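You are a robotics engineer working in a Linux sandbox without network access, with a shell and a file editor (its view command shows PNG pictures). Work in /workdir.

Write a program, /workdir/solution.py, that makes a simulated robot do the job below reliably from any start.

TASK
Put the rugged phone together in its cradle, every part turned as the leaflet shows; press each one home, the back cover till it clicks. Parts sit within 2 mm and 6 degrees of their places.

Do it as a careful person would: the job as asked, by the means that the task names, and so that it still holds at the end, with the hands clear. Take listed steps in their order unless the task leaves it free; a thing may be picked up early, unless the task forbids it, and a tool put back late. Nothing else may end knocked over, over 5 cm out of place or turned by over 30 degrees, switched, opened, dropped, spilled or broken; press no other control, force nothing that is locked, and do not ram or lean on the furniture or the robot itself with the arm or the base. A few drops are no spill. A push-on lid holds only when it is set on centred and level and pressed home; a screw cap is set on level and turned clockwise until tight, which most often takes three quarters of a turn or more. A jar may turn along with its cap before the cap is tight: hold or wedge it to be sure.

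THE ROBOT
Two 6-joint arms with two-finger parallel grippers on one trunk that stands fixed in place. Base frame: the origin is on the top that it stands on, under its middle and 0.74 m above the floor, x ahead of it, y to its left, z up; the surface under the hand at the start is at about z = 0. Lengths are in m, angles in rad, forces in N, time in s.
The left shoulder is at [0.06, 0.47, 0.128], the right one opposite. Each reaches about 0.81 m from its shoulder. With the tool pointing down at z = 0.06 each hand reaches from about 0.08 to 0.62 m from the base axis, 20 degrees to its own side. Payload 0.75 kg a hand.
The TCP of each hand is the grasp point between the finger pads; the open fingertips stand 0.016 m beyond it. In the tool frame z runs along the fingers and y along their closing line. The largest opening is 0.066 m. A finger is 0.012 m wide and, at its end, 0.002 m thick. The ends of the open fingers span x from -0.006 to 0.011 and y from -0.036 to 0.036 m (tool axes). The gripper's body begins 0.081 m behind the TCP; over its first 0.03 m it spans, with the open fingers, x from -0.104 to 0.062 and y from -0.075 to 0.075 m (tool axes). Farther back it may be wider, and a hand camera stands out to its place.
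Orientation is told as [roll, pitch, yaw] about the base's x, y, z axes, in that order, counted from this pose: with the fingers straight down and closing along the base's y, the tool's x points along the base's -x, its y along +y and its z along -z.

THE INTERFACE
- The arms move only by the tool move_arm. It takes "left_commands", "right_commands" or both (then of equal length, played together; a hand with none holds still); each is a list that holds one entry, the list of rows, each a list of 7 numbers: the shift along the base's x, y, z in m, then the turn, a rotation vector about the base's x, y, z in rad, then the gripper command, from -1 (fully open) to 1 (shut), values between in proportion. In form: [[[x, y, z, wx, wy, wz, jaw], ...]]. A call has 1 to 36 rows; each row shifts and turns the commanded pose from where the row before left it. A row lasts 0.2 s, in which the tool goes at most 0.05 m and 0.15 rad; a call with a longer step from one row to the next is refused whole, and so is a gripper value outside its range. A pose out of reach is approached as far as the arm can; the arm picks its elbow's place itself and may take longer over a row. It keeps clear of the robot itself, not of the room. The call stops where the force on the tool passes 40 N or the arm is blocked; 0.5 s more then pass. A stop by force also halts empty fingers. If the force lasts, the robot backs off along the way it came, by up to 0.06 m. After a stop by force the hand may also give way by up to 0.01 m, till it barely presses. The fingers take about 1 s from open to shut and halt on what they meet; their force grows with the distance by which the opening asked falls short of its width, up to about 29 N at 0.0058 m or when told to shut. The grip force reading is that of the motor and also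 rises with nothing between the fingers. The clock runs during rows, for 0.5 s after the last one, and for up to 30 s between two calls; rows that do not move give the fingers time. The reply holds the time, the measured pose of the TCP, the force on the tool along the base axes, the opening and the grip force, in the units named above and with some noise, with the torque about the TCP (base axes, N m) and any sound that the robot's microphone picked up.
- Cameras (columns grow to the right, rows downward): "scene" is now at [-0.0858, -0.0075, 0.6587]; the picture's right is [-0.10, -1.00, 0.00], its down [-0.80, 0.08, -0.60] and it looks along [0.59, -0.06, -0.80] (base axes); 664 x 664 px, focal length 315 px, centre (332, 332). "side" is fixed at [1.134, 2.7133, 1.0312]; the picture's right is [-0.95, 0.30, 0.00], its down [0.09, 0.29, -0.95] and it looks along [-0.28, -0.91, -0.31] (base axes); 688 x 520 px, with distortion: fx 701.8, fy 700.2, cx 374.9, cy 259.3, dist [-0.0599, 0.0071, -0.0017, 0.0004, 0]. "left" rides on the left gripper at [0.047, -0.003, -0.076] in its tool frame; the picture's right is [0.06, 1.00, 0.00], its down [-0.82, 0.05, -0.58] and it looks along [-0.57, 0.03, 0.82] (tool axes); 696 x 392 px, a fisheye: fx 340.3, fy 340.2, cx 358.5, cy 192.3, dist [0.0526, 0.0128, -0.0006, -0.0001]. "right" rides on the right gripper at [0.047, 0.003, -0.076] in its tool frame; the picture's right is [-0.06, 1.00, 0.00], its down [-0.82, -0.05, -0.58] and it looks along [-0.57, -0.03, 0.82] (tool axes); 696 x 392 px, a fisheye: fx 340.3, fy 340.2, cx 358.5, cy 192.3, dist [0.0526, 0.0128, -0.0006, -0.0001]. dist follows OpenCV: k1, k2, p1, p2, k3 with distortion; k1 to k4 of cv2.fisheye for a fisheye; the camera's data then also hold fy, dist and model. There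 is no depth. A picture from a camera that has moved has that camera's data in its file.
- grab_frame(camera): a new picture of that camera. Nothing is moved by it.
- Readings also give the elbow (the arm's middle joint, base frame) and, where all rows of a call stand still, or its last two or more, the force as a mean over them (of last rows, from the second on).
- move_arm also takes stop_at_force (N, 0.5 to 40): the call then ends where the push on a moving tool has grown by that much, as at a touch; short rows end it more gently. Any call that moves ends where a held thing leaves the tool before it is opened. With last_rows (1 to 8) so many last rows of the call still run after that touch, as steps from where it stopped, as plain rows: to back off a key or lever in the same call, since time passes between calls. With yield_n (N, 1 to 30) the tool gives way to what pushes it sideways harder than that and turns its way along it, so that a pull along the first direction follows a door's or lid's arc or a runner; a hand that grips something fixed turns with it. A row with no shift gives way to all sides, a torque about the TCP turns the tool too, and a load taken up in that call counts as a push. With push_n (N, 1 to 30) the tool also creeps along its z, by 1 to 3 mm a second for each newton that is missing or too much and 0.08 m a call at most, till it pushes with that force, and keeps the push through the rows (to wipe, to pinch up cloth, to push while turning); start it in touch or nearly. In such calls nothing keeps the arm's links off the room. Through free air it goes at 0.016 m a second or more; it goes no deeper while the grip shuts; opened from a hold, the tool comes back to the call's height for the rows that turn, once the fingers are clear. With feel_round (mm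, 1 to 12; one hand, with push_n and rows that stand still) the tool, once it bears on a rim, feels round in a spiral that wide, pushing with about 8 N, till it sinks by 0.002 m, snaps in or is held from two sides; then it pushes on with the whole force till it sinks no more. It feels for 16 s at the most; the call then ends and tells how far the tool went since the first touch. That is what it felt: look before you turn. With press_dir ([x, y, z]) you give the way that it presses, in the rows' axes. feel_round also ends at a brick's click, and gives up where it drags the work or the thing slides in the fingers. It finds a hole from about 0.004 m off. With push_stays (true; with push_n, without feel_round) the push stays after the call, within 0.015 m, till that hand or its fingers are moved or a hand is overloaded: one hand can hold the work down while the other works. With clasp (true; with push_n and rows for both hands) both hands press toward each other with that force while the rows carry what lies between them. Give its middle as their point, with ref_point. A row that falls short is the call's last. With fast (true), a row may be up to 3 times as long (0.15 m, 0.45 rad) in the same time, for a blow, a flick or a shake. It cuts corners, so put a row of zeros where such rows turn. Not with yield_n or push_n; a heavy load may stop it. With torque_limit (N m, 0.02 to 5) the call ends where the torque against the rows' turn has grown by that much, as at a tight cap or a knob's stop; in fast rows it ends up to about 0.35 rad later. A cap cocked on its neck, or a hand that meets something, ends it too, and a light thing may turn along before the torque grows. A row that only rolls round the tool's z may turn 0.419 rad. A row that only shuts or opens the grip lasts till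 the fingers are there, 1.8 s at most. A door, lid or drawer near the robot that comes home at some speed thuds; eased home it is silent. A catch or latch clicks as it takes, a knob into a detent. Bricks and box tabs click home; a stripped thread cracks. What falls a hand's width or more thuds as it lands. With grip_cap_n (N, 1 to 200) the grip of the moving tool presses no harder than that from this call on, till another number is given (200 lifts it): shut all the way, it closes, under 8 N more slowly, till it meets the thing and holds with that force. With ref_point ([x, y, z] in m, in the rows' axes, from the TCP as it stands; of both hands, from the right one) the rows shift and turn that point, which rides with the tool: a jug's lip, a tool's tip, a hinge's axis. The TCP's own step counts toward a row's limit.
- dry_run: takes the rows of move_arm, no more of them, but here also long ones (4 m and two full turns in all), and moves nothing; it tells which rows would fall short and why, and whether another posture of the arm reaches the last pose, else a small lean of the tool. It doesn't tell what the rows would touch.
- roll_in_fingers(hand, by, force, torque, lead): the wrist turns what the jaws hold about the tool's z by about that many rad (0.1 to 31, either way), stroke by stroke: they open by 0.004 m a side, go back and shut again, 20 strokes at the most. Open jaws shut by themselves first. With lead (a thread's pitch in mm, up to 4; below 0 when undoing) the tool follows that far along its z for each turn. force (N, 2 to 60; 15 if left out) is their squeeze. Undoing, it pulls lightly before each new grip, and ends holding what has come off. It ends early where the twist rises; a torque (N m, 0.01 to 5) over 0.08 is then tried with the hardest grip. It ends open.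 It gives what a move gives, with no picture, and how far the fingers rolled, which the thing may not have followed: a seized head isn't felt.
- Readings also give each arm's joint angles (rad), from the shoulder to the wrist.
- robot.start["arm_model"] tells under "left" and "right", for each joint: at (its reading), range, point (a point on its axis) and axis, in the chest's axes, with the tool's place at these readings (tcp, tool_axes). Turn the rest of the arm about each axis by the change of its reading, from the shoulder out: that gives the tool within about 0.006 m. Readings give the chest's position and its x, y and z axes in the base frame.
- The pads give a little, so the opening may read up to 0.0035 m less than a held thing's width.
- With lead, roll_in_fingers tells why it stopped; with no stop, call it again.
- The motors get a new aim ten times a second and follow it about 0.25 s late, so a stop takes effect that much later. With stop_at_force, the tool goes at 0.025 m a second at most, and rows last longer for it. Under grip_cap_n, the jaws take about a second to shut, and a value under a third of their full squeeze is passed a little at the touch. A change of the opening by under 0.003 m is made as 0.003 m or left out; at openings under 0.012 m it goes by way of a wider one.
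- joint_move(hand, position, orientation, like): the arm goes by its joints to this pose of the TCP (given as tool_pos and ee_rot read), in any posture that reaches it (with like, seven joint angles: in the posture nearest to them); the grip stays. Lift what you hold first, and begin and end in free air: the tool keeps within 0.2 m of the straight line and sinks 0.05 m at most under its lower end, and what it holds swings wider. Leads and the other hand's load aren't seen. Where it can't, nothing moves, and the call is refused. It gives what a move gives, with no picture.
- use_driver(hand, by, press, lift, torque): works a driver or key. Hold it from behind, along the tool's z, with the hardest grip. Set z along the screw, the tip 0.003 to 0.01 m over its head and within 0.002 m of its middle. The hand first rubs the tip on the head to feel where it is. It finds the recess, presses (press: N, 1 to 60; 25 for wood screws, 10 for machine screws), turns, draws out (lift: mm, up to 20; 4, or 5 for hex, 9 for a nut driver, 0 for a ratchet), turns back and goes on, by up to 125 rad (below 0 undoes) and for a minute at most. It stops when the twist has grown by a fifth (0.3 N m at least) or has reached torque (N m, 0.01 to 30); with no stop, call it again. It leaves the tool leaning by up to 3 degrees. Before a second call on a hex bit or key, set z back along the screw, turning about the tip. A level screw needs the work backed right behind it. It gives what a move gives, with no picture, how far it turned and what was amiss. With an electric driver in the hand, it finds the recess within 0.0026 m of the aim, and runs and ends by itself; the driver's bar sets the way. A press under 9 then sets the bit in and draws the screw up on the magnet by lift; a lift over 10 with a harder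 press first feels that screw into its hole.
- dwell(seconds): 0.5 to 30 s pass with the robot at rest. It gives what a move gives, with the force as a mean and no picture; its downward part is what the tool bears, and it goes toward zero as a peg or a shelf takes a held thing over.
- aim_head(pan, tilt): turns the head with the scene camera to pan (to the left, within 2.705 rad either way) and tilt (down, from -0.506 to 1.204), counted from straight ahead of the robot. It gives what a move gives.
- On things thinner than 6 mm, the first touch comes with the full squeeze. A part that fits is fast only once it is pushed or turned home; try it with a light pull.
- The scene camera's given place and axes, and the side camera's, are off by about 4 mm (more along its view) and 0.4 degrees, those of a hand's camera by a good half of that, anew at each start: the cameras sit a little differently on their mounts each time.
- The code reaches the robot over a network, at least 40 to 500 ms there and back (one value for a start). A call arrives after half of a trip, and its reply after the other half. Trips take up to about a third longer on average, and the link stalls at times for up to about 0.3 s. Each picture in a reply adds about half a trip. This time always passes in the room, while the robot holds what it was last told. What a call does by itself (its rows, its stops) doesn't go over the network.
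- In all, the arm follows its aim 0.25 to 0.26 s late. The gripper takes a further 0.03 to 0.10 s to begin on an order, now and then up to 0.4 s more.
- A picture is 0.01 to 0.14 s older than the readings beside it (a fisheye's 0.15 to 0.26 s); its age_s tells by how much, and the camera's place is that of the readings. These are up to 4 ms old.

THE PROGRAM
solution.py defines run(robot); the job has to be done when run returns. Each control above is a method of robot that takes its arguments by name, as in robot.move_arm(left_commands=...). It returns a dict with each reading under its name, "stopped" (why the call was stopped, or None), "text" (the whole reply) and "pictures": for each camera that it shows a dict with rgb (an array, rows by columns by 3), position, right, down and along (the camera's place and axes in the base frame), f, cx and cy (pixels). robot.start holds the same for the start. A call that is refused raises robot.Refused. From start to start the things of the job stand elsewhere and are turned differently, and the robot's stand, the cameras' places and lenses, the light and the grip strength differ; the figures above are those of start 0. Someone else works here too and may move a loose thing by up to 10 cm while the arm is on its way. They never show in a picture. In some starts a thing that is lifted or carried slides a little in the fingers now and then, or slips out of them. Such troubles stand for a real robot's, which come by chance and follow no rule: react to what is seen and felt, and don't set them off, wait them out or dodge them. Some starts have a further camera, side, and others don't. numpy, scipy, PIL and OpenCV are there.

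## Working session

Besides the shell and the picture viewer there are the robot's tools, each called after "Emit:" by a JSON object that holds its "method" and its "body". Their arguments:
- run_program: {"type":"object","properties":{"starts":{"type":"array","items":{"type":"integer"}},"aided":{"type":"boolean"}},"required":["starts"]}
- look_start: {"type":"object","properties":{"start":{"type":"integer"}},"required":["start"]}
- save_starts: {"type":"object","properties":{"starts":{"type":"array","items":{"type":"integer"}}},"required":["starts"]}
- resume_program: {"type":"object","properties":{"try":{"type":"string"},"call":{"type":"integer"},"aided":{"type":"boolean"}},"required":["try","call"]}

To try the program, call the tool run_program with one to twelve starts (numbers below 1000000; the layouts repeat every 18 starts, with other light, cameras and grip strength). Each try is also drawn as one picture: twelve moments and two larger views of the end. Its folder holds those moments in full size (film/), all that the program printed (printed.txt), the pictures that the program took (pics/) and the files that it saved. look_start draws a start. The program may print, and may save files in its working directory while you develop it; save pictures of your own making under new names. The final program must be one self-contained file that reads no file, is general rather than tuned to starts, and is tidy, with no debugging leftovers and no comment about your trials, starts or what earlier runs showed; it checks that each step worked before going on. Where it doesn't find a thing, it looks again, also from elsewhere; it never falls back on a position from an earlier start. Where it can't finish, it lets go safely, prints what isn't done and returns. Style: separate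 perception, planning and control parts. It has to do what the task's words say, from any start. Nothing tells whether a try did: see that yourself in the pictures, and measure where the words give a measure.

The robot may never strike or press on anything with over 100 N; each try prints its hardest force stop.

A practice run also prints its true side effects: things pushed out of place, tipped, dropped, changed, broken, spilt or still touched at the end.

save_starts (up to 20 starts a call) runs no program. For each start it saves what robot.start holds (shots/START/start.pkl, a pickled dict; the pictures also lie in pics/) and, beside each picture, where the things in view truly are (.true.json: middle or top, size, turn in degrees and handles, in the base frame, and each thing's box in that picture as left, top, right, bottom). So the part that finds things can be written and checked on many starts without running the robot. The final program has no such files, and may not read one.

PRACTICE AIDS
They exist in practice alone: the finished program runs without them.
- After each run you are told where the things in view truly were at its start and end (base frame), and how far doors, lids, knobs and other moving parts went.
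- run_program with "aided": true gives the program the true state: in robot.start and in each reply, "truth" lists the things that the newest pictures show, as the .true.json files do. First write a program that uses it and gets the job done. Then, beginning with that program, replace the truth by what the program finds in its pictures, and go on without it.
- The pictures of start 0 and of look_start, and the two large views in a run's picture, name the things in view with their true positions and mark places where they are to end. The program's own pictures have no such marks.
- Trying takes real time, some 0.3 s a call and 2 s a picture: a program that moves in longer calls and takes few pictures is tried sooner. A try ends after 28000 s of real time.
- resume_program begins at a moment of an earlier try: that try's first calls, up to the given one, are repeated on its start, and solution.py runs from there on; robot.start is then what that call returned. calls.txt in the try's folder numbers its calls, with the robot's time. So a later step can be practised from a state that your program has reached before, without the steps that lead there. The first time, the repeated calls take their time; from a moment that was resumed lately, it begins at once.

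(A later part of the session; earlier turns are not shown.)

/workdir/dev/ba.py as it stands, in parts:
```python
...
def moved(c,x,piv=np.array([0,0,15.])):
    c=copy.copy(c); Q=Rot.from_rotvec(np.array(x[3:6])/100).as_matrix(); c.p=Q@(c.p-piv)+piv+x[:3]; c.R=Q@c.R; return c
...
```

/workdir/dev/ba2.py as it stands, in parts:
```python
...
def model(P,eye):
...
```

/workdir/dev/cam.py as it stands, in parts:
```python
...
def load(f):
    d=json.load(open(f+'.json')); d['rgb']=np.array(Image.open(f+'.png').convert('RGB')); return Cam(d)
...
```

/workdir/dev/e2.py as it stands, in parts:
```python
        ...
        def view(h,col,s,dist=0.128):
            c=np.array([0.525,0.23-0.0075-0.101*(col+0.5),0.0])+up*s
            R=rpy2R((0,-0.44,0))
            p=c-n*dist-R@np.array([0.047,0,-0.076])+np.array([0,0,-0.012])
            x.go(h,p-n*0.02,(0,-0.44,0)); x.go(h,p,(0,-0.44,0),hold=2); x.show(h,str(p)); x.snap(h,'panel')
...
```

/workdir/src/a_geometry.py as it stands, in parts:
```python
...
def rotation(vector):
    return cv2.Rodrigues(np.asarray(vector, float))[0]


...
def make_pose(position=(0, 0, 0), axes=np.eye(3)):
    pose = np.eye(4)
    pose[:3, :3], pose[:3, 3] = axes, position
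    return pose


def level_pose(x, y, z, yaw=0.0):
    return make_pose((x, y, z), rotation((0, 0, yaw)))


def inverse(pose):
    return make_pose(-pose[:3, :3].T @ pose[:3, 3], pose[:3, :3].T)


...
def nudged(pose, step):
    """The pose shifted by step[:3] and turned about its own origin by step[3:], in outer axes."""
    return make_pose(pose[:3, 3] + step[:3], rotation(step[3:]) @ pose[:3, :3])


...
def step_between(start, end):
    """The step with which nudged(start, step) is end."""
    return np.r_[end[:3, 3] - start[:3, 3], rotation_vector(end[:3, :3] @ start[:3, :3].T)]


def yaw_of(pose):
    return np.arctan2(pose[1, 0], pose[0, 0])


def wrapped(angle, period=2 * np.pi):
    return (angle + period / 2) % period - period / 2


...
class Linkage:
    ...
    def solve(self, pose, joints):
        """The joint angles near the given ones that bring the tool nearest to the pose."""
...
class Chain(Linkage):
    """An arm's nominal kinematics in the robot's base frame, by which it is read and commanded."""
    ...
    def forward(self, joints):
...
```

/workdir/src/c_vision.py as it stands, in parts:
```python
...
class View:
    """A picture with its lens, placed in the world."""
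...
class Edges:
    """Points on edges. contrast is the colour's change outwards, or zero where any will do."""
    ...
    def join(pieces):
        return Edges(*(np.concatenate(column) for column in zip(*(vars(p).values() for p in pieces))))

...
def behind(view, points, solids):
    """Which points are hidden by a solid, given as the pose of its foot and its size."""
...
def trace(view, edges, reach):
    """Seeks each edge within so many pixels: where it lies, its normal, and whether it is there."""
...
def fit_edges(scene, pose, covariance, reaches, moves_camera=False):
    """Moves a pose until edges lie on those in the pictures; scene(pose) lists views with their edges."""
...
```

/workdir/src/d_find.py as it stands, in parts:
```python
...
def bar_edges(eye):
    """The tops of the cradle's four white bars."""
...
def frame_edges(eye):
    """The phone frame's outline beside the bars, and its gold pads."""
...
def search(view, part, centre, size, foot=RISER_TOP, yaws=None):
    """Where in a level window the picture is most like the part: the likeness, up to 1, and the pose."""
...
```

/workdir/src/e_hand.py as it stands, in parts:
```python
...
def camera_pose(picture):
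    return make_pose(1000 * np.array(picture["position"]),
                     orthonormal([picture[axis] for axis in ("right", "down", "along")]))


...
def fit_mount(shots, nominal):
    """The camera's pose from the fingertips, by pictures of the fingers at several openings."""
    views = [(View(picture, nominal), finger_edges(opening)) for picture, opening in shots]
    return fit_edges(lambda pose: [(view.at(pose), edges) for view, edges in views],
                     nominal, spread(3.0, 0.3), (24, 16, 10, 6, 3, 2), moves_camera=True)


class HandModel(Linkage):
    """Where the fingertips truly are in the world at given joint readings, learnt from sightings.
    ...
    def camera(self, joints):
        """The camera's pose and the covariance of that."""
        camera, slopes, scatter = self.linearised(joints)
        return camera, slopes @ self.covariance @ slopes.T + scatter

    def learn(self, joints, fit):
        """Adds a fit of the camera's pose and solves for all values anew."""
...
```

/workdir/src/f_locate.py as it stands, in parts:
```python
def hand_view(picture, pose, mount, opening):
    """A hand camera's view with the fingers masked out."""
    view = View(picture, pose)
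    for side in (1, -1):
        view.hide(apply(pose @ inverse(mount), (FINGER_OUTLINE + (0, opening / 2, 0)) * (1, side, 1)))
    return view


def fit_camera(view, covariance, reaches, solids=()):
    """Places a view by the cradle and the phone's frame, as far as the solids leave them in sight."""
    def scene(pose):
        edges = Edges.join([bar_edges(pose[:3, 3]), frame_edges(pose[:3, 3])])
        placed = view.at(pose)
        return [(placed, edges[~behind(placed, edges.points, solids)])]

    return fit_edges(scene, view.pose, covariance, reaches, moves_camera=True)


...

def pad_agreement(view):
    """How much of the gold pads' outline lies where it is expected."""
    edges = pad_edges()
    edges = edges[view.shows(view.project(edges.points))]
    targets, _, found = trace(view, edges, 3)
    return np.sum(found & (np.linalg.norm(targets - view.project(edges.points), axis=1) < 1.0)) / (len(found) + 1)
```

```bash
cd /workdir && python3 - <<'E'
s=open('/workdir/src/f_locate.py').read()
old=s[s.index("def fit_camera("):s.index("def pad_agreement")]
new='''def fit_camera(view, covariance, solids=()):
    """Places a view by the cradle and the phone's frame, as far as the solids leave them in sight."""
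    def scene(pose):
        edges = Edges.join([bar_edges(pose[:3, 3]), frame_edges(pose[:3, 3])])
        placed = view.at(pose)
        return [(placed, edges[~behind(placed, edges.points, solids)])]

    doubt = np.sqrt(np.trace(covariance[:3, :3])) * view.focal[0] / np.linalg.norm(view.position)
    reaches = [reach for reach in (12, 8, 6) if reach < 3 * doubt] + [4, 2.5, 2]
    return fit_edges(scene, view.pose, 2 * covariance, reaches, moves_camera=True)


def first_camera_fit(view, covariance):
    """Places a view that may be far off: finds the cradle in it, then fits its edges."""
    _, cradle = search(view, CRADLE, (0, 0), (110, 110), 0.0, np.radians(np.arange(-12, 13, 2)))
    return fit_camera(view if cradle is None else view.at(inverse(cradle) @ view.pose), covariance)


'''
open('/workdir/src/f_locate.py','w').write(s.replace(old,new))
E
cat > src/h_control.py <<'E'
# ======================================================================================
# Control
# ======================================================================================

FULL_OPENING = 66.0


class Play:
    """Each joint sticks within a band around its aim. This tracks the band and the aim's place in it."""
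    WIDTH = np.array([4.0, 13.0, 7.0, 3.0, 1.5, 5.0]) / 1000
    JITTER = np.array([0.8, 1.2, 1.5, 1.0, 3.0, 1.5]) / 1000

    def __init__(self):
        self.slack, self.width = np.zeros(6), self.WIDTH.copy()
        self.covariance = np.array([np.diag([width, 0.3 * width]) ** 2 for width in self.WIDTH])

    def forget(self):
        self.slack[:] = 0.0
        self.covariance[:, 0, 0], self.covariance[:, 0, 1], self.covariance[:, 1, 0] = (3 * self.WIDTH) ** 2, 0.0, 0.0

    def update(self, aimed, moved, last_run):
        """last_run is how far each joint was meant to go since it last turned back."""
        self.slack += aimed - moved
        self.covariance[:, 0, 0] += (0.05 * np.abs(moved).max()) ** 2 + 0.0004 ** 2
        self.covariance[:, 1, 1] += (0.01 * self.WIDTH) ** 2
        for joint in range(6):
            side = np.sign(last_run[joint])
            if not (abs(last_run[joint]) > 0.01 or side * moved[joint] > 0.001):
                side = np.sign(self.slack[joint])
                if abs(self.slack[joint]) < self.width[joint]:
                    continue
            row, covariance = np.array([1.0, -side]), self.covariance[joint]
            gain = covariance @ row / (row @ covariance @ row + self.JITTER[joint] ** 2)
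            change = gain * (side * self.width[joint] - self.slack[joint])
            self.slack[joint] += change[0]
            self.width[joint] += change[1]
            covariance -= np.outer(gain, row @ covariance)
        self.width = np.clip(self.width, 0.4 * self.WIDTH, 2.0 * self.WIDTH)
        self.slack = np.clip(self.slack, -self.width, self.width)


class Arm:
    """One arm, steered by the pose of the point between its fingertips."""

    def __init__(self, robot, name, base):
        self.robot, self.name = robot, name
        self.chain = Chain(robot.start["arm_model"][name], np.array(robot.start["chest position"]))
        self.play, self.jaw = Play(), -1.0
        self.read(robot.start)
        tips = self.chain.forward(self.joints)[0] @ TIP
        self.model = HandModel(self.chain, base, inverse(tips) @ camera_pose(robot.start["pictures"][name]))

    def read(self, reply):
        own = {key[len(self.name) + 1:]: value for key, value in reply.items() if key.startswith(self.name)}
        axes = Rotation.from_euler("xyz", own["ee_rot"]).as_matrix() * (-1, 1, -1)
        self.joints = self.chain.solve(make_pose(1000 * np.array(own["tool_pos"]), axes),
                                       np.array(own["joint angles"])[Chain.JOINTS])
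        self.opening, self.reply = 1000 * own["grip_width"], reply

    @property
    def tips(self):
        return self.model.forward(self.joints)[0]

    def send(self, steps, **options):
        rows = [[*(float(v) for v in np.r_[step[:3] / 1000, step[3:]]), self.jaw] for step in steps]
        self.read(self.robot.move_arm(**{self.name + "_commands": [rows]}, **options))

    def follow(self, targets, rest=1, learn=True):
        """Goes through joint targets, a row each, taking up the play wherever a joint turns back."""
        start, place, slack = self.joints, self.joints, self.play.slack
        aims, last_run = [place + slack], np.zeros(6)
        for target in targets:
            way = np.where(abs(target - place) > 0.0004, target - place, 0.0)
            last_run = np.where(way * last_run < 0, way, last_run + way)
            place, slack = place + way, np.where(way != 0, np.sign(way) * self.play.width, slack)
            aims.append(place + slack)
        poses = [self.chain.forward(aim)[0] for aim in aims]
        self.send([step_between(*pair) for pair in zip(poses, poses[1:])] + [np.zeros(6)] * rest)
        if self.reply["stopped"]:
            self.play.forget()
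        elif learn:
            self.play.update(aims[-1] - aims[0], self.joints - start, last_run)
        else:
            self.play.slack = self.play.slack + aims[-1] - aims[0] - (self.joints - start)

    def move(self, target, pace=25.0, **options):
        """Goes straight to a pose, by so many millimetres a row, easing in and out."""
        while True:
            start = self.tips
            step = step_between(start, target)
            rows = max(np.linalg.norm(step[:3]), 250 * np.linalg.norm(step[3:])) / pace
            share = min(1.0, 20 / max(rows, 1e-6))
            count = int(np.ceil(1.5 * rows * share)) or 1
            joints, targets = self.joints, []
            for phase in np.arange(1, count + 1) / count:
                joints = self.model.solve(nudged(start, step * share * phase ** 2 * (3 - 2 * phase)), joints)
                targets.append(joints)
            self.follow(targets, **options)
            if share == 1.0 or self.reply["stopped"]:
                return

    def miss(self, target):
        return step_between(self.tips, target)

    def settle(self, target, within=(0.4, 0.4, 0.8), tries=6):
        """Corrects until the tips are within so many millimetres of the pose. Tells whether they are."""
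        bounds = np.r_[np.broadcast_to(within, 3), 0.012, 0.012, 0.008]
        for _ in range(tries):
            if np.all(abs(self.miss(target)) < bounds):
                return True
            self.move(target, pace=3.0)
        return bool(np.all(abs(self.miss(target)) < bounds))

    def open_to(self, opening):
        self.jaw = float(np.clip(1 - 2 * opening / FULL_OPENING, -1, 1))
        self.send([np.zeros(6)] * 3)

    def picture(self):
        return self.robot.grab_frame(camera=self.name)["pictures"][self.name]

    def look(self):
        """A new view from the hand, and the covariance of its pose."""
        pose, covariance = self.model.camera(self.joints)
        return hand_view(self.picture(), pose, self.model.mount, self.opening), covariance


E
cat > src/g_plan.py <<'E'
# ======================================================================================
# Planning
# ======================================================================================


def downward(x, y, z, yaw=0.0, tilt=0.0):
    """Fingertips pointing down. At yaw 0 they close along x, with the camera on the robot's side."""
    axes = np.array([(0, -1, 0), (-1, 0, 0), (0, 0, -1)], float).T
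    return make_pose((x, y, z), rotation((0, 0, yaw)) @ axes @ rotation((0, tilt, 0)))


E
cat > dev/hook.py <<'E'


# ---- dev hook
import pickle as _pickle, time as _time, traceback as _tb
np.set_printoptions(suppress=True, linewidth=200, precision=2)
DEG = np.array([1, 1, 1, 57.3, 57.3, 57.3])
class Spy:
    def __init__(s, r): s.r, s.start, s.Refused, s.log, s.n, s.truth = r, r.start, r.Refused, [], 0, r.start.get('truth')
    def __getattr__(s, name):
        if name.startswith('__') or 'r' not in s.__dict__: raise AttributeError(name)
        def call(**k):
            rep = getattr(s.r, name)(**k); s.n += 1
            if rep.get('truth'): s.truth = rep['truth']
            s.log.append((name, k, rep)); return rep
        return call
    def __getstate__(s): return {}
    def save(s): _pickle.dump(s.log, open('log.pkl', 'wb'))
E
cat > dev/x1.py <<'E'
def run(robot):
    robot = Spy(robot); out = {'views': [], 'ctl': []}
    try:
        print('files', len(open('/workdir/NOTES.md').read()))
    except Exception as e: print(e)
    try:
        pic = robot.start['pictures']['scene']
        sc, P = search(View(pic, camera_pose(pic)), CRADLE, (300, 0), (400, 600), 0.0)
        base = inverse(level_pose(*P[:3, 3], wrapped(yaw_of(P) + np.pi / 2, np.pi) - np.pi / 2))
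        arms = [Arm(robot, n, base) for n in ('left', 'right')]
        for a, s in zip(arms, (-1, 1)): a.move(downward(s * 330, 0, 180))
        for a, s in zip(arms, (-1, 1)):
            a.move(downward(0, 0, 130)); shots = []
            for w in (16, 40, 66):
                a.open_to(w); shots.append((a.picture(), a.opening))
            f = fit_mount(shots, a.model.mount); print(a.name, 'mount', step_between(a.model.mount, f.pose) * DEG, f.agreement); a.model.mount = f.pose
            T, cov = a.model.camera(a.joints); v = hand_view(shots[-1][0], T, a.model.mount, a.opening)
            f = first_camera_fit(v, cov); a.model.learn(a.joints, f); print(f.agreement, step_between(T, f.pose) * DEG)
            VS = [(v, a.joints)]
            for x, y, z, yaw in [(0, 0, 55, 0), (70, 20, 55, 0), (40, 0, 60, 1.4), (100, 0, 60, -1.4), (170, -60, 170, 0), (170, 30, 170, 0), (200, 110, 170, 0), (70, 110, 150, 0)]:
                a.move(downward(s * x, y, z, s * yaw), rest=2); m = a.miss(downward(s * x, y, z, s * yaw)); v, cov = a.look(); f = fit_camera(v, cov); a.model.learn(a.joints, f)
                print((x, y, z, yaw), 'miss', m * DEG, 'seen %.0f %.2f' % (f.seen, f.agreement), step_between(v.pose, f.pose) * DEG); VS.append((v, a.joints))
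            out['views'] += [(v.picture, a.model.camera(q)[0], a.model.mount) for v, q in VS]
            for x, y, yaw in [(72, 25, 0), (46, -19, 0), (160, 120, .3), (54, 16, -1.57), (220, -20, -1.2)]:
                T = downward(s * x, y, 60, s * yaw); a.move(T); print('to', x, y, yaw, a.miss(T) * DEG)
                for z in [45] * 5 + [44, 43, 42, 41, 40, 39, 38, 37]:
                    T = downward(s * x, y, z, s * yaw); q0 = a.joints; e0 = a.play.slack.copy(); want = a.model.solve(T, q0) - q0; a.move(T, pace=3.0)
                    out['ctl'].append((a.name, x, y, z, want, a.joints - q0, e0, a.play.width.copy(), a.miss(T)))
                a.move(downward(s * x, y, 60, s * yaw))
            a.move(downward(s * 330, 0, 180))
    except Exception: print(_tb.format_exc())
    _pickle.dump(out, open('out.pkl', 'wb')); robot.save()
E
cat > build.sh <<'E'
#!/bin/sh
cd /workdir; if [ -n "$1" ]; then cat src/[a-y]_*.py dev/hook.py "$@" > solution.py; else cat src/[a-z]_*.py > solution.py; fi
python3 -m py_compile solution.py; rm -rf __pycache__
E
chmod +x build.sh; ./build.sh dev/x1.py
```

```text
(no output)
```

Emit:
{"method": "run_program", "body": {"starts": [0], "aided": true}}

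```text
start 0: the program ran to its end; ended at 339 s after 202 calls; force stops 0; side effects: none; picture: runs/008_start0/film.png
truly, at the start (base frame, m): phone main board middle [0.43, 0.185, 0.02], turned -82.0 degrees; earpiece middle [0.295, 0.245, 0.021], turned -15.0 degrees; earphone socket middle [0.27, -0.14, 0.021], turned -76.0 degrees; loudspeaker middle [0.34, -0.13, 0.021], turned -20.0 degrees; coin motor middle [0.43, -0.075, 0.021], turned -90.0 degrees; rugged battery middle [0.44, -0.005, 0.021], turned -85.0 degrees; shield can middle [0.455, 0.115, 0.02], turned -100.0 degrees; card reader middle [0.43, 0.065, 0.02], turned -78.0 degrees; storage module middle [0.45, 0.245, 0.02], turned -10.0 degrees; main camera middle [0.33, 0.17, 0.022], turned -75.0 degrees; wide camera middle [0.37, 0.235, 0.022], turned -102.0 degrees; front camera middle [0.265, 0.18, 0.021], turned -70.0 degrees; charging board middle [0.435, -0.135, 0.021], turned -100.0 degrees; back cover middle [0.332, -0.258, 0.02], turned -179.0 degrees; phone frame middle [0.31, 0.02, 0.014], turned -90.0 degrees; phone work board middle [0.355, 0.02, 0.009], turned -90.0 degrees
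truly, at the end (base frame, m): phone main board middle [0.43, 0.185, 0.02], turned -82.0 degrees; earpiece middle [0.295, 0.245, 0.021], turned -15.0 degrees; earphone socket middle [0.27, -0.14, 0.021], turned -76.0 degrees; loudspeaker middle [0.34, -0.13, 0.021], turned -20.0 degrees; coin motor middle [0.43, -0.075, 0.021], turned -90.0 degrees; rugged battery middle [0.44, -0.005, 0.021], turned -85.0 degrees; shield can middle [0.455, 0.115, 0.02], turned -100.0 degrees; card reader middle [0.43, 0.065, 0.02], turned -78.0 degrees; storage module middle [0.45, 0.245, 0.02], turned -10.0 degrees; main camera middle [0.33, 0.17, 0.022], turned -75.0 degrees; wide camera middle [0.37, 0.235, 0.022], turned -102.0 degrees; front camera middle [0.265, 0.18, 0.021], turned -70.0 degrees; charging board middle [0.435, -0.135, 0.021], turned -100.0 degrees; back cover middle [0.332, -0.258, 0.02], turned -179.0 degrees; yellow small plug middle [0.256, 0.401, 0.009], turned 90.0 degrees; yellow lead middle [0.397, 0.401, 0.007]
s 1736
left mount [ 0.81 -2.74  0.89  0.04  0.11 -0.1 ] 0.9333333333333333
0.9871794871794871 [-1.91 -1.16 -1.65  1.42  1.07 -3.49]
(0, 0, 55, 0) miss [ 1.38  0.72 -0.11 -0.02  0.12  0.17] seen 161 0.96 [ 0.12  0.24 -0.15 -0.04 -0.02  0.01]
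(70, 20, 55, 0) miss [-0.57  0.48 -3.32  0.04  0.37 -0.18] seen 138 1.00 [ 0.36  0.97  0.04 -0.03  0.04  0.03]
(40, 0, 60, 1.4) miss [ 0.33 -0.4   2.14  1.86 -0.35  0.07] seen 168 0.99 [-0.22 -0.   -0.11 -0.07 -0.15  0.09]
(100, 0, 60, -1.4) miss [-1.19  1.55 -0.91 -0.32 -0.51  0.27] seen 58 1.00 [-0.38  0.1  -0.17 -0.01  0.03  0.05]
(170, -60, 170, 0) miss [-0.87  0.5  -1.78  1.62  0.22 -0.14] seen 116 0.93 [-0.03  0.27 -0.08  0.02 -0.02 -0.01]
(170, 30, 170, 0) miss [ 0.59 -1.41  3.07  0.57 -0.24  0.05] seen 123 0.94 [-0.07  0.07 -0.04 -0.    0.02 -0.02]
(200, 110, 170, 0) miss [-0.97 -0.53  1.05  0.05 -0.02  0.17] seen 0 0.00 [0. 0. 0. 0. 0. 0.]
(70, 110, 150, 0) miss [ 1.4   0.44  1.94 -0.24 -0.21 -0.05] seen 0 0.00 [0. 0. 0. 0. 0. 0.]
to 72 25 0 [ 1.14 -0.44 -0.52 -0.26 -0.2   0.02]
to 46 -19 0 [-0.52  0.7  -2.96 -0.32  0.   -0.15]
to 160 120 0.3 [-0.1   2.08  1.42  1.06  0.46 -0.21]
to 54 16 -1.57 [ 0.46 -1.73 -1.35  0.01 -2.88  0.21]
to 220 -20 -1.2 [-1.96 -0.71 -8.28  0.09  1.18 -0.17]
right mount [ 1.9  -0.03 -4.54 -0.04 -0.    0.07] 0.9333333333333333
0.9890109890109888 [-7.52 -0.53 -4.44  1.34 -1.09 -5.28]
(0, 0, 55, 0) miss [-2.59  4.26 -2.35  0.39 -0.04 -0.5 ] seen 158 0.98 [ 0.09  0.01  0.25  0.08  0.01 -0.17]
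(70, 20, 55, 0) miss [-1.17 -1.51 -2.77  0.05 -0.05  0.09] seen 118 0.96 [ 0.19 -0.39 -0.36 -0.   -0.02 -0.01]
(40, 0, 60, 1.4) miss [-1.84 -2.02 -0.83  2.06  0.61  0.59] seen 169 0.87 [-0.44  0.18  0.04  0.01 -0.11  0.17]
(100, 0, 60, -1.4) miss [ 1.28  1.45 -0.81 -0.64  0.62  0.08] seen 47 0.95 [-0.38  0.14 -0.07  0.01 -0.04 -0.13]
(170, -60, 170, 0) miss [ 0.06 -1.17 -4.29  2.   -0.12 -0.21] seen 117 0.99 [-0.8  -0.56  0.28 -0.04 -0.02 -0.  ]
(170, 30, 170, 0) miss [-0.3  -0.14  2.63  0.27  0.36  0.01] seen 133 0.85 [-0.1  -0.24  0.02 -0.01  0.02  0.01]
(200, 110, 170, 0) miss [-0.26 -0.54  1.63  0.39  0.01  0.24] seen 0 0.00 [0. 0. 0. 0. 0. 0.]
(70, 110, 150, 0) miss [-0.52 -0.73  3.57 -0.28  0.03  0.1 ] seen 0 0.00 [0. 0. 0. 0. 0. 0.]
to 72 25 0 [-1.25  0.9  -1.04 -0.48 -0.11 -0.14]
to 46 -19 0 [-0.46  0.08 -1.35  0.15  0.05 -0.05]
to 160 120 0.3 [ 1.62  0.99  2.12  1.15 -0.26  0.23]
to 54 16 -1.57 [-1.29 -1.73 -0.26  0.31  3.54 -0.21]
to 220 -20 -1.2 [  0.71   0.07 -10.21   0.49  -0.89  -0.04]
```

```bash
cd /workdir && cat > dev/an8.py <<'E'
import pickle,numpy as np,sys
np.set_printoptions(suppress=True,linewidth=220,precision=1,floatmode='fixed',formatter={'float':lambda v:'%5.1f'%v})
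o=pickle.load(open(sys.argv[1]+'/out.pkl','rb'))
for n,x,y,z,want,got,e0,w,m in o['ctl'][:int(sys.argv[2])]:
    print(n[0],x,z,want*1000,got*1000,e0*1000,w[[1,2,4]]*1000,m[:3])
E
python3 dev/an8.py runs/008_start0 52
```

```text
l 72 45 [ -0.5  20.2  21.5   6.1 -41.8  -2.2] [  1.2  14.4  28.0   2.5 -43.6   4.3] [  3.9 -10.4   6.2   3.1  -1.5   5.0] [ 12.8   6.2   1.5] [  0.9   0.8  -0.9]
l 72 45 [ -1.6   5.8  -6.5   3.6   1.8  -6.4] [ -1.5   5.7  -3.3   5.6   2.7 -10.5] [ -4.2  12.8   4.6   3.1  -0.8  -6.5] [ 12.8   7.4   1.5] [  0.7   1.1   0.8]
l 72 45 [ -0.1   0.2  -3.2  -2.0  -0.8   4.1] [ -0.4   2.1  -5.8  -6.8   0.3  11.1] [ -4.3  12.8  -7.4   2.2   1.0  -4.0] [ 12.8   6.9   1.5] [  0.3  -1.1   0.2]
l 72 45 [  0.2  -2.0   2.6   4.8  -1.1  -7.0] [ -1.1   0.1  -0.3   9.2   0.1  -4.3] [ -3.9  10.7  -5.6  -0.7  -1.5   1.9] [ 13.5   7.5   1.5] [ -0.6  -0.1   0.1]
l 72 45 [  1.3  -2.0   2.9  -4.4  -1.2  -2.7] [  1.4  -3.4   1.2  -7.3  -3.6  -5.1] [ -2.8 -13.5   7.5  -1.0  -1.5  -4.5] [ 13.3   7.7   1.5] [ -0.6  -1.1  -1.1]
l 72 44 [ -0.1   2.6   3.2   2.9  -0.4   2.4] [  0.1   1.2   9.5   4.5  -4.2  -1.7] [  4.2 -12.6   7.7   0.5   0.3  -2.8] [ 13.5   7.2   1.4] [  0.7   1.0   1.1]
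l 72 43 [ -0.2   2.6  -4.8  -1.6   1.1   4.0] [ -0.9   2.2  -1.2   1.8   0.1  -1.6] [  4.1  13.5   3.2   0.3   1.4   5.0] [ 13.6   7.8   1.5] [  0.6   0.8   0.8]
l 72 42 [  0.7   1.6  -2.1  -3.3  -1.8   5.6] [  0.7   2.1  -2.6  -7.1  -4.4  12.2] [  4.3  13.6  -7.8  -1.6   1.5   5.6] [ 13.6   7.7   1.5] [ -0.1  -1.0   0.1]
l 72 41 [  0.0   0.8   1.9   3.8  -0.1  -6.6] [  0.1   1.6   3.9   4.8  -1.2  -3.7] [  4.3  13.3  -7.5   0.5   0.6   1.0] [ 13.5   7.5   1.5] [  0.2   0.5   0.9]
l 72 40 [ -0.1   0.5  -0.6  -1.0  -1.7  -2.9] [  0.5   3.1  -6.8  -1.2   1.9  -7.0] [  4.2  13.0   6.3   0.8   1.5  -5.5] [ 13.4   7.0   1.5] [ -1.0  -0.4  -0.5]
l 72 39 [ -0.6  -1.4   7.6   0.2  -6.2   4.1] [ -0.3  -1.7   2.5  -0.2  -6.0   6.6] [  3.7  11.7  -3.1  -1.2  -1.5  -2.5] [ 13.3   7.4   1.5] [ -1.3  -1.0  -1.6]
l 72 38 [ -0.2   1.6   6.6   0.4  -3.0  -2.6] [ -0.0  -1.0  18.9  -0.4 -13.5   0.7] [ -4.4 -13.2   7.4  -0.9  -1.5   3.3] [ 13.5   6.9   1.4] [  1.3   0.9   2.2]
l 72 37 [ -0.2   3.9 -11.0   0.9   7.9  -3.3] [ -1.5   5.3  -8.5   3.2   8.0 -11.5] [ -4.3  13.5   0.1  -0.5   1.4  -5.1] [ 13.5   7.1   1.4] [  0.9   0.5   1.3]
l 46 45 [ -4.1  22.7  26.2   5.2 -46.0  -8.5] [ -7.3  20.9  32.3   3.8 -50.2  -9.0] [  4.3 -13.4   7.0  -1.1  -1.4   4.5] [ 13.7   7.0   1.4] [  1.7  -1.0   0.9]
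l 46 45 [  3.1   1.8  -6.1   1.4   4.2   0.4] [  4.9   6.3  -5.2   0.8   3.7   1.6] [ -4.0  13.7   5.7   1.2   0.3  -4.8] [ 13.6   7.1   1.4] [  0.1   0.9   2.4]
l 46 45 [ -1.8  -4.5  -0.9   0.6   0.5  -1.2] [ -1.5  -3.8  -5.0   4.8   4.5  -2.0] [  3.4  11.4  -7.1   1.2   1.4   4.3] [ 13.7   6.9   1.3] [ -0.8   0.7  -0.8]
l 46 45 [ -0.3  -0.7   4.1  -4.3  -4.0   0.8] [ -1.7  -3.6   4.5  -4.7  -3.2  -0.1] [ -4.0 -13.7  -4.4  -1.2  -1.3  -4.4] [ 13.4   6.8   1.4] [  0.4  -0.6  -1.2]
l 46 45 [  1.5   2.9  -0.4   0.4  -0.8   0.9] [  1.4  -0.6   7.0  -1.8  -7.5   3.9] [ -2.2 -11.7   6.6  -1.0  -1.4   4.9] [ 13.8   6.8   1.3] [  0.8  -0.1   0.5]
l 46 44 [  0.0   4.7  -5.9   2.2   3.9  -3.0] [  0.2  12.0  -8.5   2.9  10.5  -2.9] [  4.0  13.8  -0.4   1.3   1.3   2.8] [ 13.3   6.7   1.2] [  0.9   0.8   2.6]
l 46 43 [ -0.2  -6.0   4.1  -0.7  -9.3  -0.1] [  0.7  -7.1   2.9  -0.1  -8.3  -1.3] [  3.8   9.3  -5.3   0.9  -1.2  -4.8] [ 13.2   6.8   1.2] [ -0.5   0.3  -0.8]
l 46 42 [ -0.8   2.4   2.6  -0.6  -3.8   1.1] [  0.1  -0.5  10.9  -2.3 -10.5   2.6] [  3.2 -12.6   6.8  -1.3  -1.2  -3.5] [ 13.4   6.5   1.1] [  0.8   0.6   1.0]
l 46 41 [ -0.9   4.2  -6.8   1.7   4.0  -1.5] [ -0.4   6.9  -5.8   2.6   7.0  -1.4] [ -4.0  13.4   1.3  -0.4   1.1   3.9] [ 13.2   6.5   1.1] [  0.9   1.0   1.6]
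l 46 40 [ -0.5  -1.5   0.4  -0.9  -5.8  -0.1] [ -2.8   0.1  -2.0  -0.7  -5.2  -2.5] [ -4.1  11.6  -6.5   0.7  -1.1  -4.7] [ 13.4   6.6   1.1] [  0.0  -1.2   0.1]
l 46 39 [  2.3  -0.3   3.9  -0.2  -3.3   2.4] [  0.1  -1.3   2.9   1.1  -3.4  -1.3] [ -2.8 -13.4   6.6  -1.2  -1.1  -2.2] [ 13.4   6.7   1.1] [  0.0  -0.9  -0.7]
l 46 38 [  2.1   2.3   2.4  -1.3  -2.7   3.7] [  3.8   6.7   8.9  -4.4   2.5   4.1] [  4.3 -12.1   6.7  -1.2  -1.0   4.9] [ 13.1   6.5   1.1] [  3.1   2.0   3.8]
l 46 37 [ -1.7  -3.1  -5.1   3.1  -7.9  -0.4] [ -0.5  -3.8  -8.1   1.6 -12.4   6.0] [  3.4  10.7   2.0   0.6  -1.1   4.6] [ 13.0   6.3   1.1] [ -1.9  -0.8  -1.1]
l 160 45 [  5.2  13.9  24.3 -18.4 -48.0   7.1] [  5.2  17.9  14.6 -14.7 -38.5   3.3] [ -4.3  13.0  -6.3  -1.3   1.0  -5.2] [ 13.0   6.6   1.2] [ -1.1  -0.1  -0.9]
l 160 45 [ -0.0  -3.9   9.7  -3.8  -9.5   3.8] [ -0.1  -8.2  15.8  -5.7 -18.3   1.4] [  4.2  12.2   6.6  -1.3  -1.2   5.3] [ 12.6   6.5   1.1] [  0.2  -0.5  -0.3]
l 160 45 [  0.1   4.3  -6.1   2.0   8.8   2.4] [  0.8   5.0  -3.7   0.1   9.3   8.0] [  4.3 -11.2   3.7  -0.6   1.1   5.3] [ 12.5   6.7   1.1] [  0.6   0.7   1.0]
l 160 45 [ -0.8  -0.7  -2.4   1.9  -0.5  -5.6] [ -1.0   0.7  -9.7   1.8   3.0  -8.5] [  3.4  12.2  -6.7   1.4   0.8   2.0] [ 12.7   6.4   1.2] [ -0.8  -1.2  -1.4]
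l 160 45 [  0.2  -1.4   7.3   0.0  -3.6   2.9] [  0.7  -5.4   9.8   1.2  -7.1   2.1] [ -4.0 -12.7  -2.0   1.4  -1.2  -3.5] [ 12.4   6.3   1.2] [ -0.5   0.1  -1.2]
l 160 44 [ -0.5   5.2  -1.0  -1.2   0.8   0.8] [ -1.0   3.7  -1.3   0.0  -2.4  -1.1] [ -4.3 -10.2   4.8   0.2   1.2   5.1] [ 12.6   6.3   1.2] [ -0.6  -0.7  -0.8]
l 160 43 [  0.5   2.7   1.8  -1.2   0.5   1.9] [  0.7   2.5   6.0  -3.0   0.0   6.8] [ -4.0  12.6  -6.1  -1.4   1.2   5.2] [ 12.6   6.1   1.2] [  1.0   0.8   1.1]
l 160 42 [ -0.2   1.4  -2.7   1.8  -2.3  -4.9] [  0.8   3.4  -0.7   3.6   0.2  -2.5] [  4.1  12.6   3.3  -0.4   1.2   1.7] [ 12.5   6.1   1.2] [  0.2   1.6   1.5]
l 160 41 [ -1.0  -0.8  -0.6  -1.9  -5.2  -2.4] [ -0.8   1.0  -4.2  -3.7  -4.9  -4.5] [  3.2  11.2  -6.1   0.3  -1.2  -5.2] [ 12.7   6.0   1.2] [ -0.4  -0.9  -0.2]
l 160 40 [ -0.3  -0.5   5.1   1.9  -3.0   2.1] [  0.0  -5.3   6.5   2.4  -1.0  -0.9] [ -4.3 -12.7  -3.4  -0.1  -1.2  -3.7] [ 12.3   6.0   1.3] [  0.1   0.5  -1.9]
l 160 39 [ -0.3   6.1   0.1  -0.5  -4.7   3.0] [ -0.1   2.6   2.4  -1.3 -13.4   9.0] [ -4.3  -9.4   5.0   0.9  -1.3   5.3] [ 12.6   6.0   1.2] [ -0.8  -1.2  -1.0]
l 160 38 [ -0.2   4.7  -0.8   0.8   6.0  -6.0] [ -0.2  11.0  -6.4   1.9  15.5  -7.5] [ -4.1  12.6   2.7  -0.8   1.2   1.4] [ 12.3   5.8   1.1] [  0.3   0.8   1.4]
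l 160 37 [ -0.0  -5.0   7.0  -1.2 -12.2   1.5] [ -0.1  -1.0   2.0  -2.8  -7.5   0.7] [ -4.0   9.2  -2.9   0.7  -1.1  -4.2] [ 12.7   6.0   1.1] [  0.1  -0.4   0.5]
l 54 45 [ -9.1 -13.6  80.1  28.7 -108.6 -13.1] [-13.7 -15.4  82.4  32.5 -107.9 -17.9] [  4.3  12.7  -6.2  -1.2   1.1   5.0] [ 12.7   6.1   1.2] [  1.4  -0.8  -0.2]
l 54 45 [  4.6   1.8  -2.3  -3.8  -0.7   4.8] [  6.7   0.4   0.4  -1.8  -2.1   7.4] [ -4.1 -12.6   6.0   1.1  -1.2  -4.7] [ 12.8   6.3   1.2] [ -0.4   1.4   0.1]
l 54 45 [ -2.1   1.4  -2.7  -1.9   1.3  -2.6] [  0.9   7.2  -8.3  -7.9   7.2   0.9] [  3.4  12.8  -6.3  -1.3  -0.5   3.7] [ 12.4   6.1   1.1] [ -0.2   0.1   1.2]
l 54 45 [ -3.0  -5.8   5.6   5.9  -5.8  -3.5] [ -3.4  -4.7   2.7   3.4  -6.6  -4.7] [ -4.2   9.4  -2.9   1.2  -1.1  -5.0] [ 12.5   6.3   1.1] [ -0.4  -1.2  -0.3]
l 54 45 [  0.5  -1.0   2.9   2.6   0.7   1.3] [  0.6  -3.2   4.3   1.7  -0.3   9.0] [ -4.0 -12.5   6.3   1.3  -0.6  -4.2] [ 12.4   6.2   1.1] [  0.1  -0.1  -0.6]
l 54 44 [ -0.2   3.4   0.1   0.8  -1.7  -7.7] [  1.5   3.4   3.3   2.7   1.0  -8.6] [  4.1 -11.2   5.3   1.3   1.1  -0.1] [ 12.4   6.2   1.1] [  0.7   1.9   0.9]
l 54 43 [ -1.6   1.2  -1.7  -1.9  -5.4   0.8] [ -3.9   2.7  -3.0   3.1  -6.1  -1.2] [  2.6  12.4   2.0   0.3  -1.1  -4.1] [ 12.3   6.1   1.1] [ -0.3  -0.3   0.3]
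l 54 42 [  2.3  -0.2   2.8  -5.0  -2.1   2.1] [  4.3   1.0   8.8  -9.7  -8.6   6.7] [ -3.4  11.4  -5.4  -1.5  -0.6   4.7] [ 12.3   5.9   1.1] [  0.5   0.3   2.3]
l 54 41 [ -2.0  -0.0  -4.5   4.7   3.8  -4.6] [ -1.7  -0.6  -6.4   3.3  11.4  -1.7] [  3.3  10.4   2.2   1.2   1.1   1.5] [ 12.3   5.8   1.0] [  0.9   0.4  -0.8]
l 54 40 [ -0.2   1.9   3.3   1.4 -10.3  -2.9] [  0.3   0.4   6.2   0.1 -16.0  -1.1] [ -4.1  11.0  -4.7   1.4  -1.0  -4.7] [ 12.4   5.7   0.9] [ -0.4  -0.2   0.1]
l 54 39 [ -0.5   2.8  -1.5   1.3   3.0  -1.8] [ -0.6   4.0  -2.1   1.7   5.0  -1.2] [ -4.1  12.4   4.1   1.4   0.9  -4.7] [ 12.3   5.7   0.9] [  0.2   0.2   0.4]
l 54 38 [  0.0   0.1   2.1  -0.4  -4.7  -0.7] [ -0.6   1.2  -1.0   0.6  -4.4  -8.9] [ -4.0  11.7  -5.3   1.2  -0.7  -4.7] [ 12.3   5.8   0.9] [ -0.6  -0.5  -0.3]
l 54 37 [  0.7   0.1   4.5  -1.0  -3.0   8.3] [  0.4  -0.3   5.5  -0.6  -4.6   7.5] [ -3.4  10.4   5.8  -1.5  -0.9   0.8] [ 12.3   5.8   0.9] [ -0.0  -0.1   0.1]
```

```bash
cd /workdir && cat > dev/x2.py <<'E'
def run(robot):
    robot = Spy(robot); out = []
    try:
        a = Arm(robot, 'left', np.eye(4))
        a.read(robot.joint_move(hand='left', position=[0.31, 0.08, 0.08], orientation=[0, 0, 0]))
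        C = make_pose((310, 80, 80), np.diag([-1., 1, -1])); qc = a.chain.solve(C, a.joints); q0 = qc.copy()
        def go(q, tag, n=1, rest=0):
            nonlocal qc
            P = [a.chain.forward(qc + (q - qc) * k / n)[0] for k in range(n + 1)]
            a.send([step_between(*p) for p in zip(P, P[1:])] + [np.zeros(6)] * rest); qc = q.copy(); out.append((tag, qc - q0, a.joints - q0, np.array(a.reply['left_joint angles'])[Chain.JOINTS] - q0))
        for k in range(3): go(qc, 'still')
        for j, (amp, st) in enumerate([(12, 2), (24, 3), (16, 2), (10, 2), (10, 2), (14, 2)]):
            for v in list(range(st, amp + 1, st)) + list(range(amp - st, -amp - 1, -st)) + list(range(-amp + st, amp + 1, st)) + list(range(amp - st, -1, -st)):
                q = q0.copy(); q[j] += v / 1000; go(q, j)
        for n in (1, 4):
          for j, amp in enumerate([8, 18, 12, 8, 8, 10]):
            for v in (amp, -amp, amp, -amp, 0):
                q = q0.copy(); q[j] += v / 1000; go(q, 10 * n + j, n)
    except Exception: print(_tb.format_exc())
    _pickle.dump(out, open('out.pkl', 'wb')); robot.save()
E
./build.sh dev/x2.py; pip list 2>/dev/null | head -30
```

```text
(no output)
```

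Emit:
{"method": "run_program", "body": {"starts": [0], "aided": true}}

```text
start 0: the program ran to its end; ended at 305 s after 298 calls; force stops 0; side effects: none; picture: runs/009_start0/film.png
truly, at the start (base frame, m): phone main board middle [0.43, 0.185, 0.02], turned -82.0 degrees; earpiece middle [0.295, 0.245, 0.021], turned -15.0 degrees; earphone socket middle [0.27, -0.14, 0.021], turned -76.0 degrees; loudspeaker middle [0.34, -0.13, 0.021], turned -20.0 degrees; coin motor middle [0.43, -0.075, 0.021], turned -90.0 degrees; rugged battery middle [0.44, -0.005, 0.021], turned -85.0 degrees; shield can middle [0.455, 0.115, 0.02], turned -100.0 degrees; card reader middle [0.43, 0.065, 0.02], turned -78.0 degrees; storage module middle [0.45, 0.245, 0.02], turned -10.0 degrees; main camera middle [0.33, 0.17, 0.022], turned -75.0 degrees; wide camera middle [0.37, 0.235, 0.022], turned -102.0 degrees; front camera middle [0.265, 0.18, 0.021], turned -70.0 degrees; charging board middle [0.435, -0.135, 0.021], turned -100.0 degrees; back cover middle [0.332, -0.258, 0.02], turned -179.0 degrees; phone frame middle [0.31, 0.02, 0.014], turned -90.0 degrees; phone work board middle [0.355, 0.02, 0.009], turned -90.0 degrees
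truly, at the end (base frame, m): phone main board middle [0.43, 0.185, 0.02], turned -82.0 degrees; earpiece middle [0.295, 0.245, 0.021], turned -15.0 degrees; earphone socket middle [0.27, -0.14, 0.021], turned -76.0 degrees; loudspeaker middle [0.34, -0.13, 0.021], turned -20.0 degrees; coin motor middle [0.43, -0.075, 0.021], turned -90.0 degrees; rugged battery middle [0.44, -0.005, 0.021], turned -85.0 degrees; shield can middle [0.455, 0.115, 0.02], turned -100.0 degrees; card reader middle [0.43, 0.065, 0.02], turned -78.0 degrees; storage module middle [0.45, 0.245, 0.02], turned -10.0 degrees; main camera middle [0.33, 0.17, 0.022], turned -75.0 degrees; wide camera middle [0.37, 0.235, 0.022], turned -102.0 degrees; front camera middle [0.265, 0.18, 0.021], turned -70.0 degrees; charging board middle [0.435, -0.135, 0.021], turned -100.0 degrees; back cover middle [0.332, -0.258, 0.02], turned -179.0 degrees; phone frame middle [0.31, 0.02, 0.014], turned -90.0 degrees; phone work board middle [0.355, 0.02, 0.009], turned -90.0 degrees
```

```bash
cd /workdir && cat > dev/plot.py <<'E'
import numpy as np
from PIL import Image,ImageDraw
COL=[(220,0,0),(0,150,0),(0,0,230),(200,130,0),(160,0,160),(0,160,160),(0,0,0),(130,130,130)]
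def panel(series,w=440,h=300,title='',xr=None,yr=None,dots=True):
    im=Image.new('RGB',(w,h),'white'); d=ImageDraw.Draw(im)
    X=np.concatenate([np.asarray(s[0],float) for s in series]); Y=np.concatenate([np.asarray(s[1],float) for s in series])
    xr=xr or (X.min()-1e-9,X.max()+1e-9); yr=yr or (Y.min()-1e-9,Y.max()+1e-9)
    fx=lambda x:35+(x-xr[0])/(xr[1]-xr[0])*(w-45); fy=lambda y:h-18-(y-yr[0])/(yr[1]-yr[0])*(h-34)
    def ticks(r):
        st=10**np.floor(np.log10((r[1]-r[0])/4)); st*=[k for k in(1,2,5,10) if (r[1]-r[0])/(st*k)<=10][0]; return np.arange(np.ceil(r[0]/st),r[1]/st+1e-9)*st
    for t in ticks(xr): d.line([fx(t),16,fx(t),h-18],fill=(225,225,225)); d.text((fx(t)-8,h-15),'%g'%round(t,4),fill='black')
    for t in ticks(yr): d.line([35,fy(t),w-10,fy(t)],fill=(225,225,225)); d.text((2,fy(t)-5),'%g'%round(t,4),fill='black')
    for k,s in enumerate(series):
        c=COL[(s[2] if len(s)>2 else k)%8]; p=[(fx(x),fy(y)) for x,y in zip(s[0],s[1])]
        if dots!='only': d.line(p,fill=c)
        if dots:
            for x,y in p: d.ellipse([x-1.5,y-1.5,x+1.5,y+1.5],fill=c)
    d.text((40,2),title,fill='black'); return im
def sheet(ims,cols,out='/tmp/a.png'):
    w,h=ims[0].size; W=Image.new('RGB',(w*cols,h*-(-len(ims)//cols)),'white')
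    for k,i in enumerate(ims): W.paste(i,(k%cols*w,k//cols*h))
    W.save(out)
E
cat > dev/an9.py <<'E'
import pickle
from plot import *
np.set_printoptions(suppress=True,linewidth=220,formatter={'float':lambda v:'%5.1f'%v})
o=pickle.load(open('../runs/009_start0/out.pkl','rb')); ims=[]
for j in range(6):
    c=np.array([r[1] for r in o if r[0]==j])*1000; q=np.array([r[2] for r in o if r[0]==j])*1000
    ims.append(panel([(c[:,j],q[:,j],j)],title='joint %d'%j)); ims.append(panel([(np.arange(len(q)),q[:,k]-q[0,k]) for k in range(6)],title='all'))
sheet(ims,4)
for r in o:
    if r[0]=='still' or r[0]>=40: print(r[0],r[1]*1000,r[2]*1000,r[3]*1000)
E
cd dev; python3 an9.py
```

```text
still [  0.0   0.0   0.0   0.0   0.0   0.0] [ -2.3   5.3   6.1  -0.8  -1.2  -7.0] [ -3.0   5.9   5.6  -0.7  -1.5  -7.0]
still [  0.0   0.0   0.0   0.0   0.0   0.0] [ -2.4   6.0   6.5  -0.8  -2.2  -7.2] [ -3.0   5.9   5.6  -0.7  -1.5  -7.0]
still [  0.0   0.0   0.0   0.0   0.0   0.0] [ -2.1   6.3   6.7  -1.3  -1.9  -6.7] [ -3.0   5.9   5.6  -0.7  -1.5  -7.0]
40 [  8.0   0.0   0.0   0.0   0.0   0.0] [  6.2  16.2   6.6  -2.9   3.9   3.1] [  6.0  14.9   7.6  -2.7   3.5   4.0]
40 [ -8.0   0.0   0.0   0.0   0.0   0.0] [ -4.9  16.0   6.8   1.2   5.1   1.5] [ -4.0  14.9   7.6   1.3   5.5   4.0]
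40 [  8.0   0.0   0.0   0.0   0.0   0.0] [  4.8  16.4   6.2  -0.4  -1.5   2.8] [  4.0  14.9   7.6  -0.7  -1.5   4.0]
40 [ -8.0   0.0   0.0   0.0   0.0   0.0] [ -4.0  15.3   7.2   3.4  -1.5  -0.3] [ -4.0  14.9   7.6   2.3  -1.5  -0.0]
40 [  0.0   0.0   0.0   0.0   0.0   0.0] [ -4.0  15.5   7.3   2.8  -0.9  -0.1] [ -4.0  14.9   7.6   2.3  -1.5  -0.0]
41 [  0.0  18.0   0.0   0.0   0.0   0.0] [ -1.9  21.7   8.1  -4.1  -1.5   4.3] [ -3.0  21.9   7.6  -2.7  -0.5   4.0]
41 [  0.0 -18.0   0.0   0.0   0.0   0.0] [ -2.0  15.0   8.2  -0.7   9.5   3.0] [ -3.0  14.9   7.6  -0.7  10.5   2.0]
41 [  0.0  18.0   0.0   0.0   0.0   0.0] [ -1.3  22.0   8.0  -1.1  -2.2   3.9] [ -3.0  21.9   7.6  -0.7  -1.5   2.0]
41 [  0.0 -18.0   0.0   0.0   0.0   0.0] [ -2.0  12.6   7.0   1.7   3.9   2.3] [ -3.0  11.9   7.6   1.3   3.5   2.0]
41 [  0.0   0.0   0.0   0.0   0.0   0.0] [ -1.9  12.1   7.6   0.6   5.5   2.7] [ -3.0  11.9   7.6  -0.7   6.5   2.0]
42 [  0.0   0.0  12.0   0.0   0.0   0.0] [ -1.3  12.9  15.2  -0.6  -1.2   3.7] [ -3.0  11.9  16.6  -0.7  -0.5   2.0]
42 [  0.0   0.0 -12.0   0.0   0.0   0.0] [ -2.1  13.2   6.4   0.7  -0.2   1.6] [ -3.0  11.9   7.6  -0.7  -1.5   2.0]
42 [  0.0   0.0  12.0   0.0   0.0   0.0] [ -1.0  12.8  16.1   2.4  -2.6   3.1] [ -1.0  11.9  16.6   2.3  -3.5   2.0]
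42 [  0.0   0.0 -12.0   0.0   0.0   0.0] [ -1.0  12.5   0.1  -1.7   3.0   1.5] [ -1.0  11.9   0.6  -0.7   3.5  -0.0]
42 [  0.0   0.0   0.0   0.0   0.0   0.0] [ -1.3  13.1   2.7   0.0   0.9   0.7] [ -1.0  12.9   2.6  -0.7  -0.5  -0.0]
43 [  0.0   0.0   0.0   8.0   0.0   0.0] [ -1.6  13.1   8.7   3.0  -5.7   0.3] [ -1.0  12.9   9.6   2.3  -5.5  -0.0]
43 [  0.0   0.0   0.0  -8.0   0.0   0.0] [ -0.9  12.3   9.7  -5.2  -4.9   1.8] [ -1.0  12.9   9.6  -3.7  -1.5   2.0]
43 [  0.0   0.0   0.0   8.0   0.0   0.0] [ -0.7  13.4   8.3  -0.1   0.8   2.2] [ -1.0  12.9   7.6   1.3   1.5   2.0]
43 [  0.0   0.0   0.0  -8.0   0.0   0.0] [ -0.9  14.3   6.8  -1.3   3.1   1.4] [ -1.0  12.9   7.6  -0.7   1.5   2.0]
43 [  0.0   0.0   0.0   0.0   0.0   0.0] [ -0.9  14.3   6.8  -1.3   3.1   1.4] [ -1.0  12.9   7.6  -0.7   1.5   2.0]
44 [  0.0   0.0   0.0   0.0   8.0   0.0] [ -0.6  13.6   7.7  -0.6   5.7   1.4] [ -1.0  12.9   7.6  -0.7   5.5   2.0]
44 [  0.0   0.0   0.0   0.0  -8.0   0.0] [ -0.4  13.6   8.2   0.0  -5.2   0.5] [ -1.0  12.9   7.6  -0.7  -5.5   2.0]
44 [  0.0   0.0   0.0   0.0   8.0   0.0] [ -0.9  13.1   9.5  -0.2  -0.1  -0.0] [ -1.0  12.9   7.6  -0.7   1.5   2.0]
44 [  0.0   0.0   0.0   0.0  -8.0   0.0] [  0.2  14.9   6.0  -1.1  -2.6   2.4] [ -1.0  12.9   7.6  -0.7  -3.5   2.0]
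44 [  0.0   0.0   0.0   0.0   0.0   0.0] [ -0.5  14.1   7.6  -0.6   5.3   1.6] [ -1.0  12.9   7.6  -0.7   5.5   2.0]
45 [  0.0   0.0   0.0   0.0   0.0  10.0] [ -0.1  14.5   6.9  -2.8   5.3   8.6] [ -1.0  12.9   7.6  -2.7   5.5   7.0]
45 [  0.0   0.0   0.0   0.0   0.0 -10.0] [ -0.2  14.1   4.7  -1.4   9.0  -6.9] [ -1.0  14.9   3.6  -2.7  10.5  -9.0]
45 [  0.0   0.0   0.0   0.0   0.0  10.0] [ -0.6  15.6   3.5   0.7   0.3   1.1] [ -1.0  14.9   3.6   1.3  -0.5  -0.0]
45 [  0.0   0.0   0.0   0.0   0.0 -10.0] [ -0.3  14.5   7.4   1.8  -4.2  -3.0] [ -1.0  14.9   7.6   1.3  -3.5  -2.0]
45 [  0.0   0.0   0.0   0.0   0.0   0.0] [ -0.5  15.0   7.4   2.1  -3.3  -3.3] [ -1.0  14.9   7.6   1.3  -3.5  -3.0]
```

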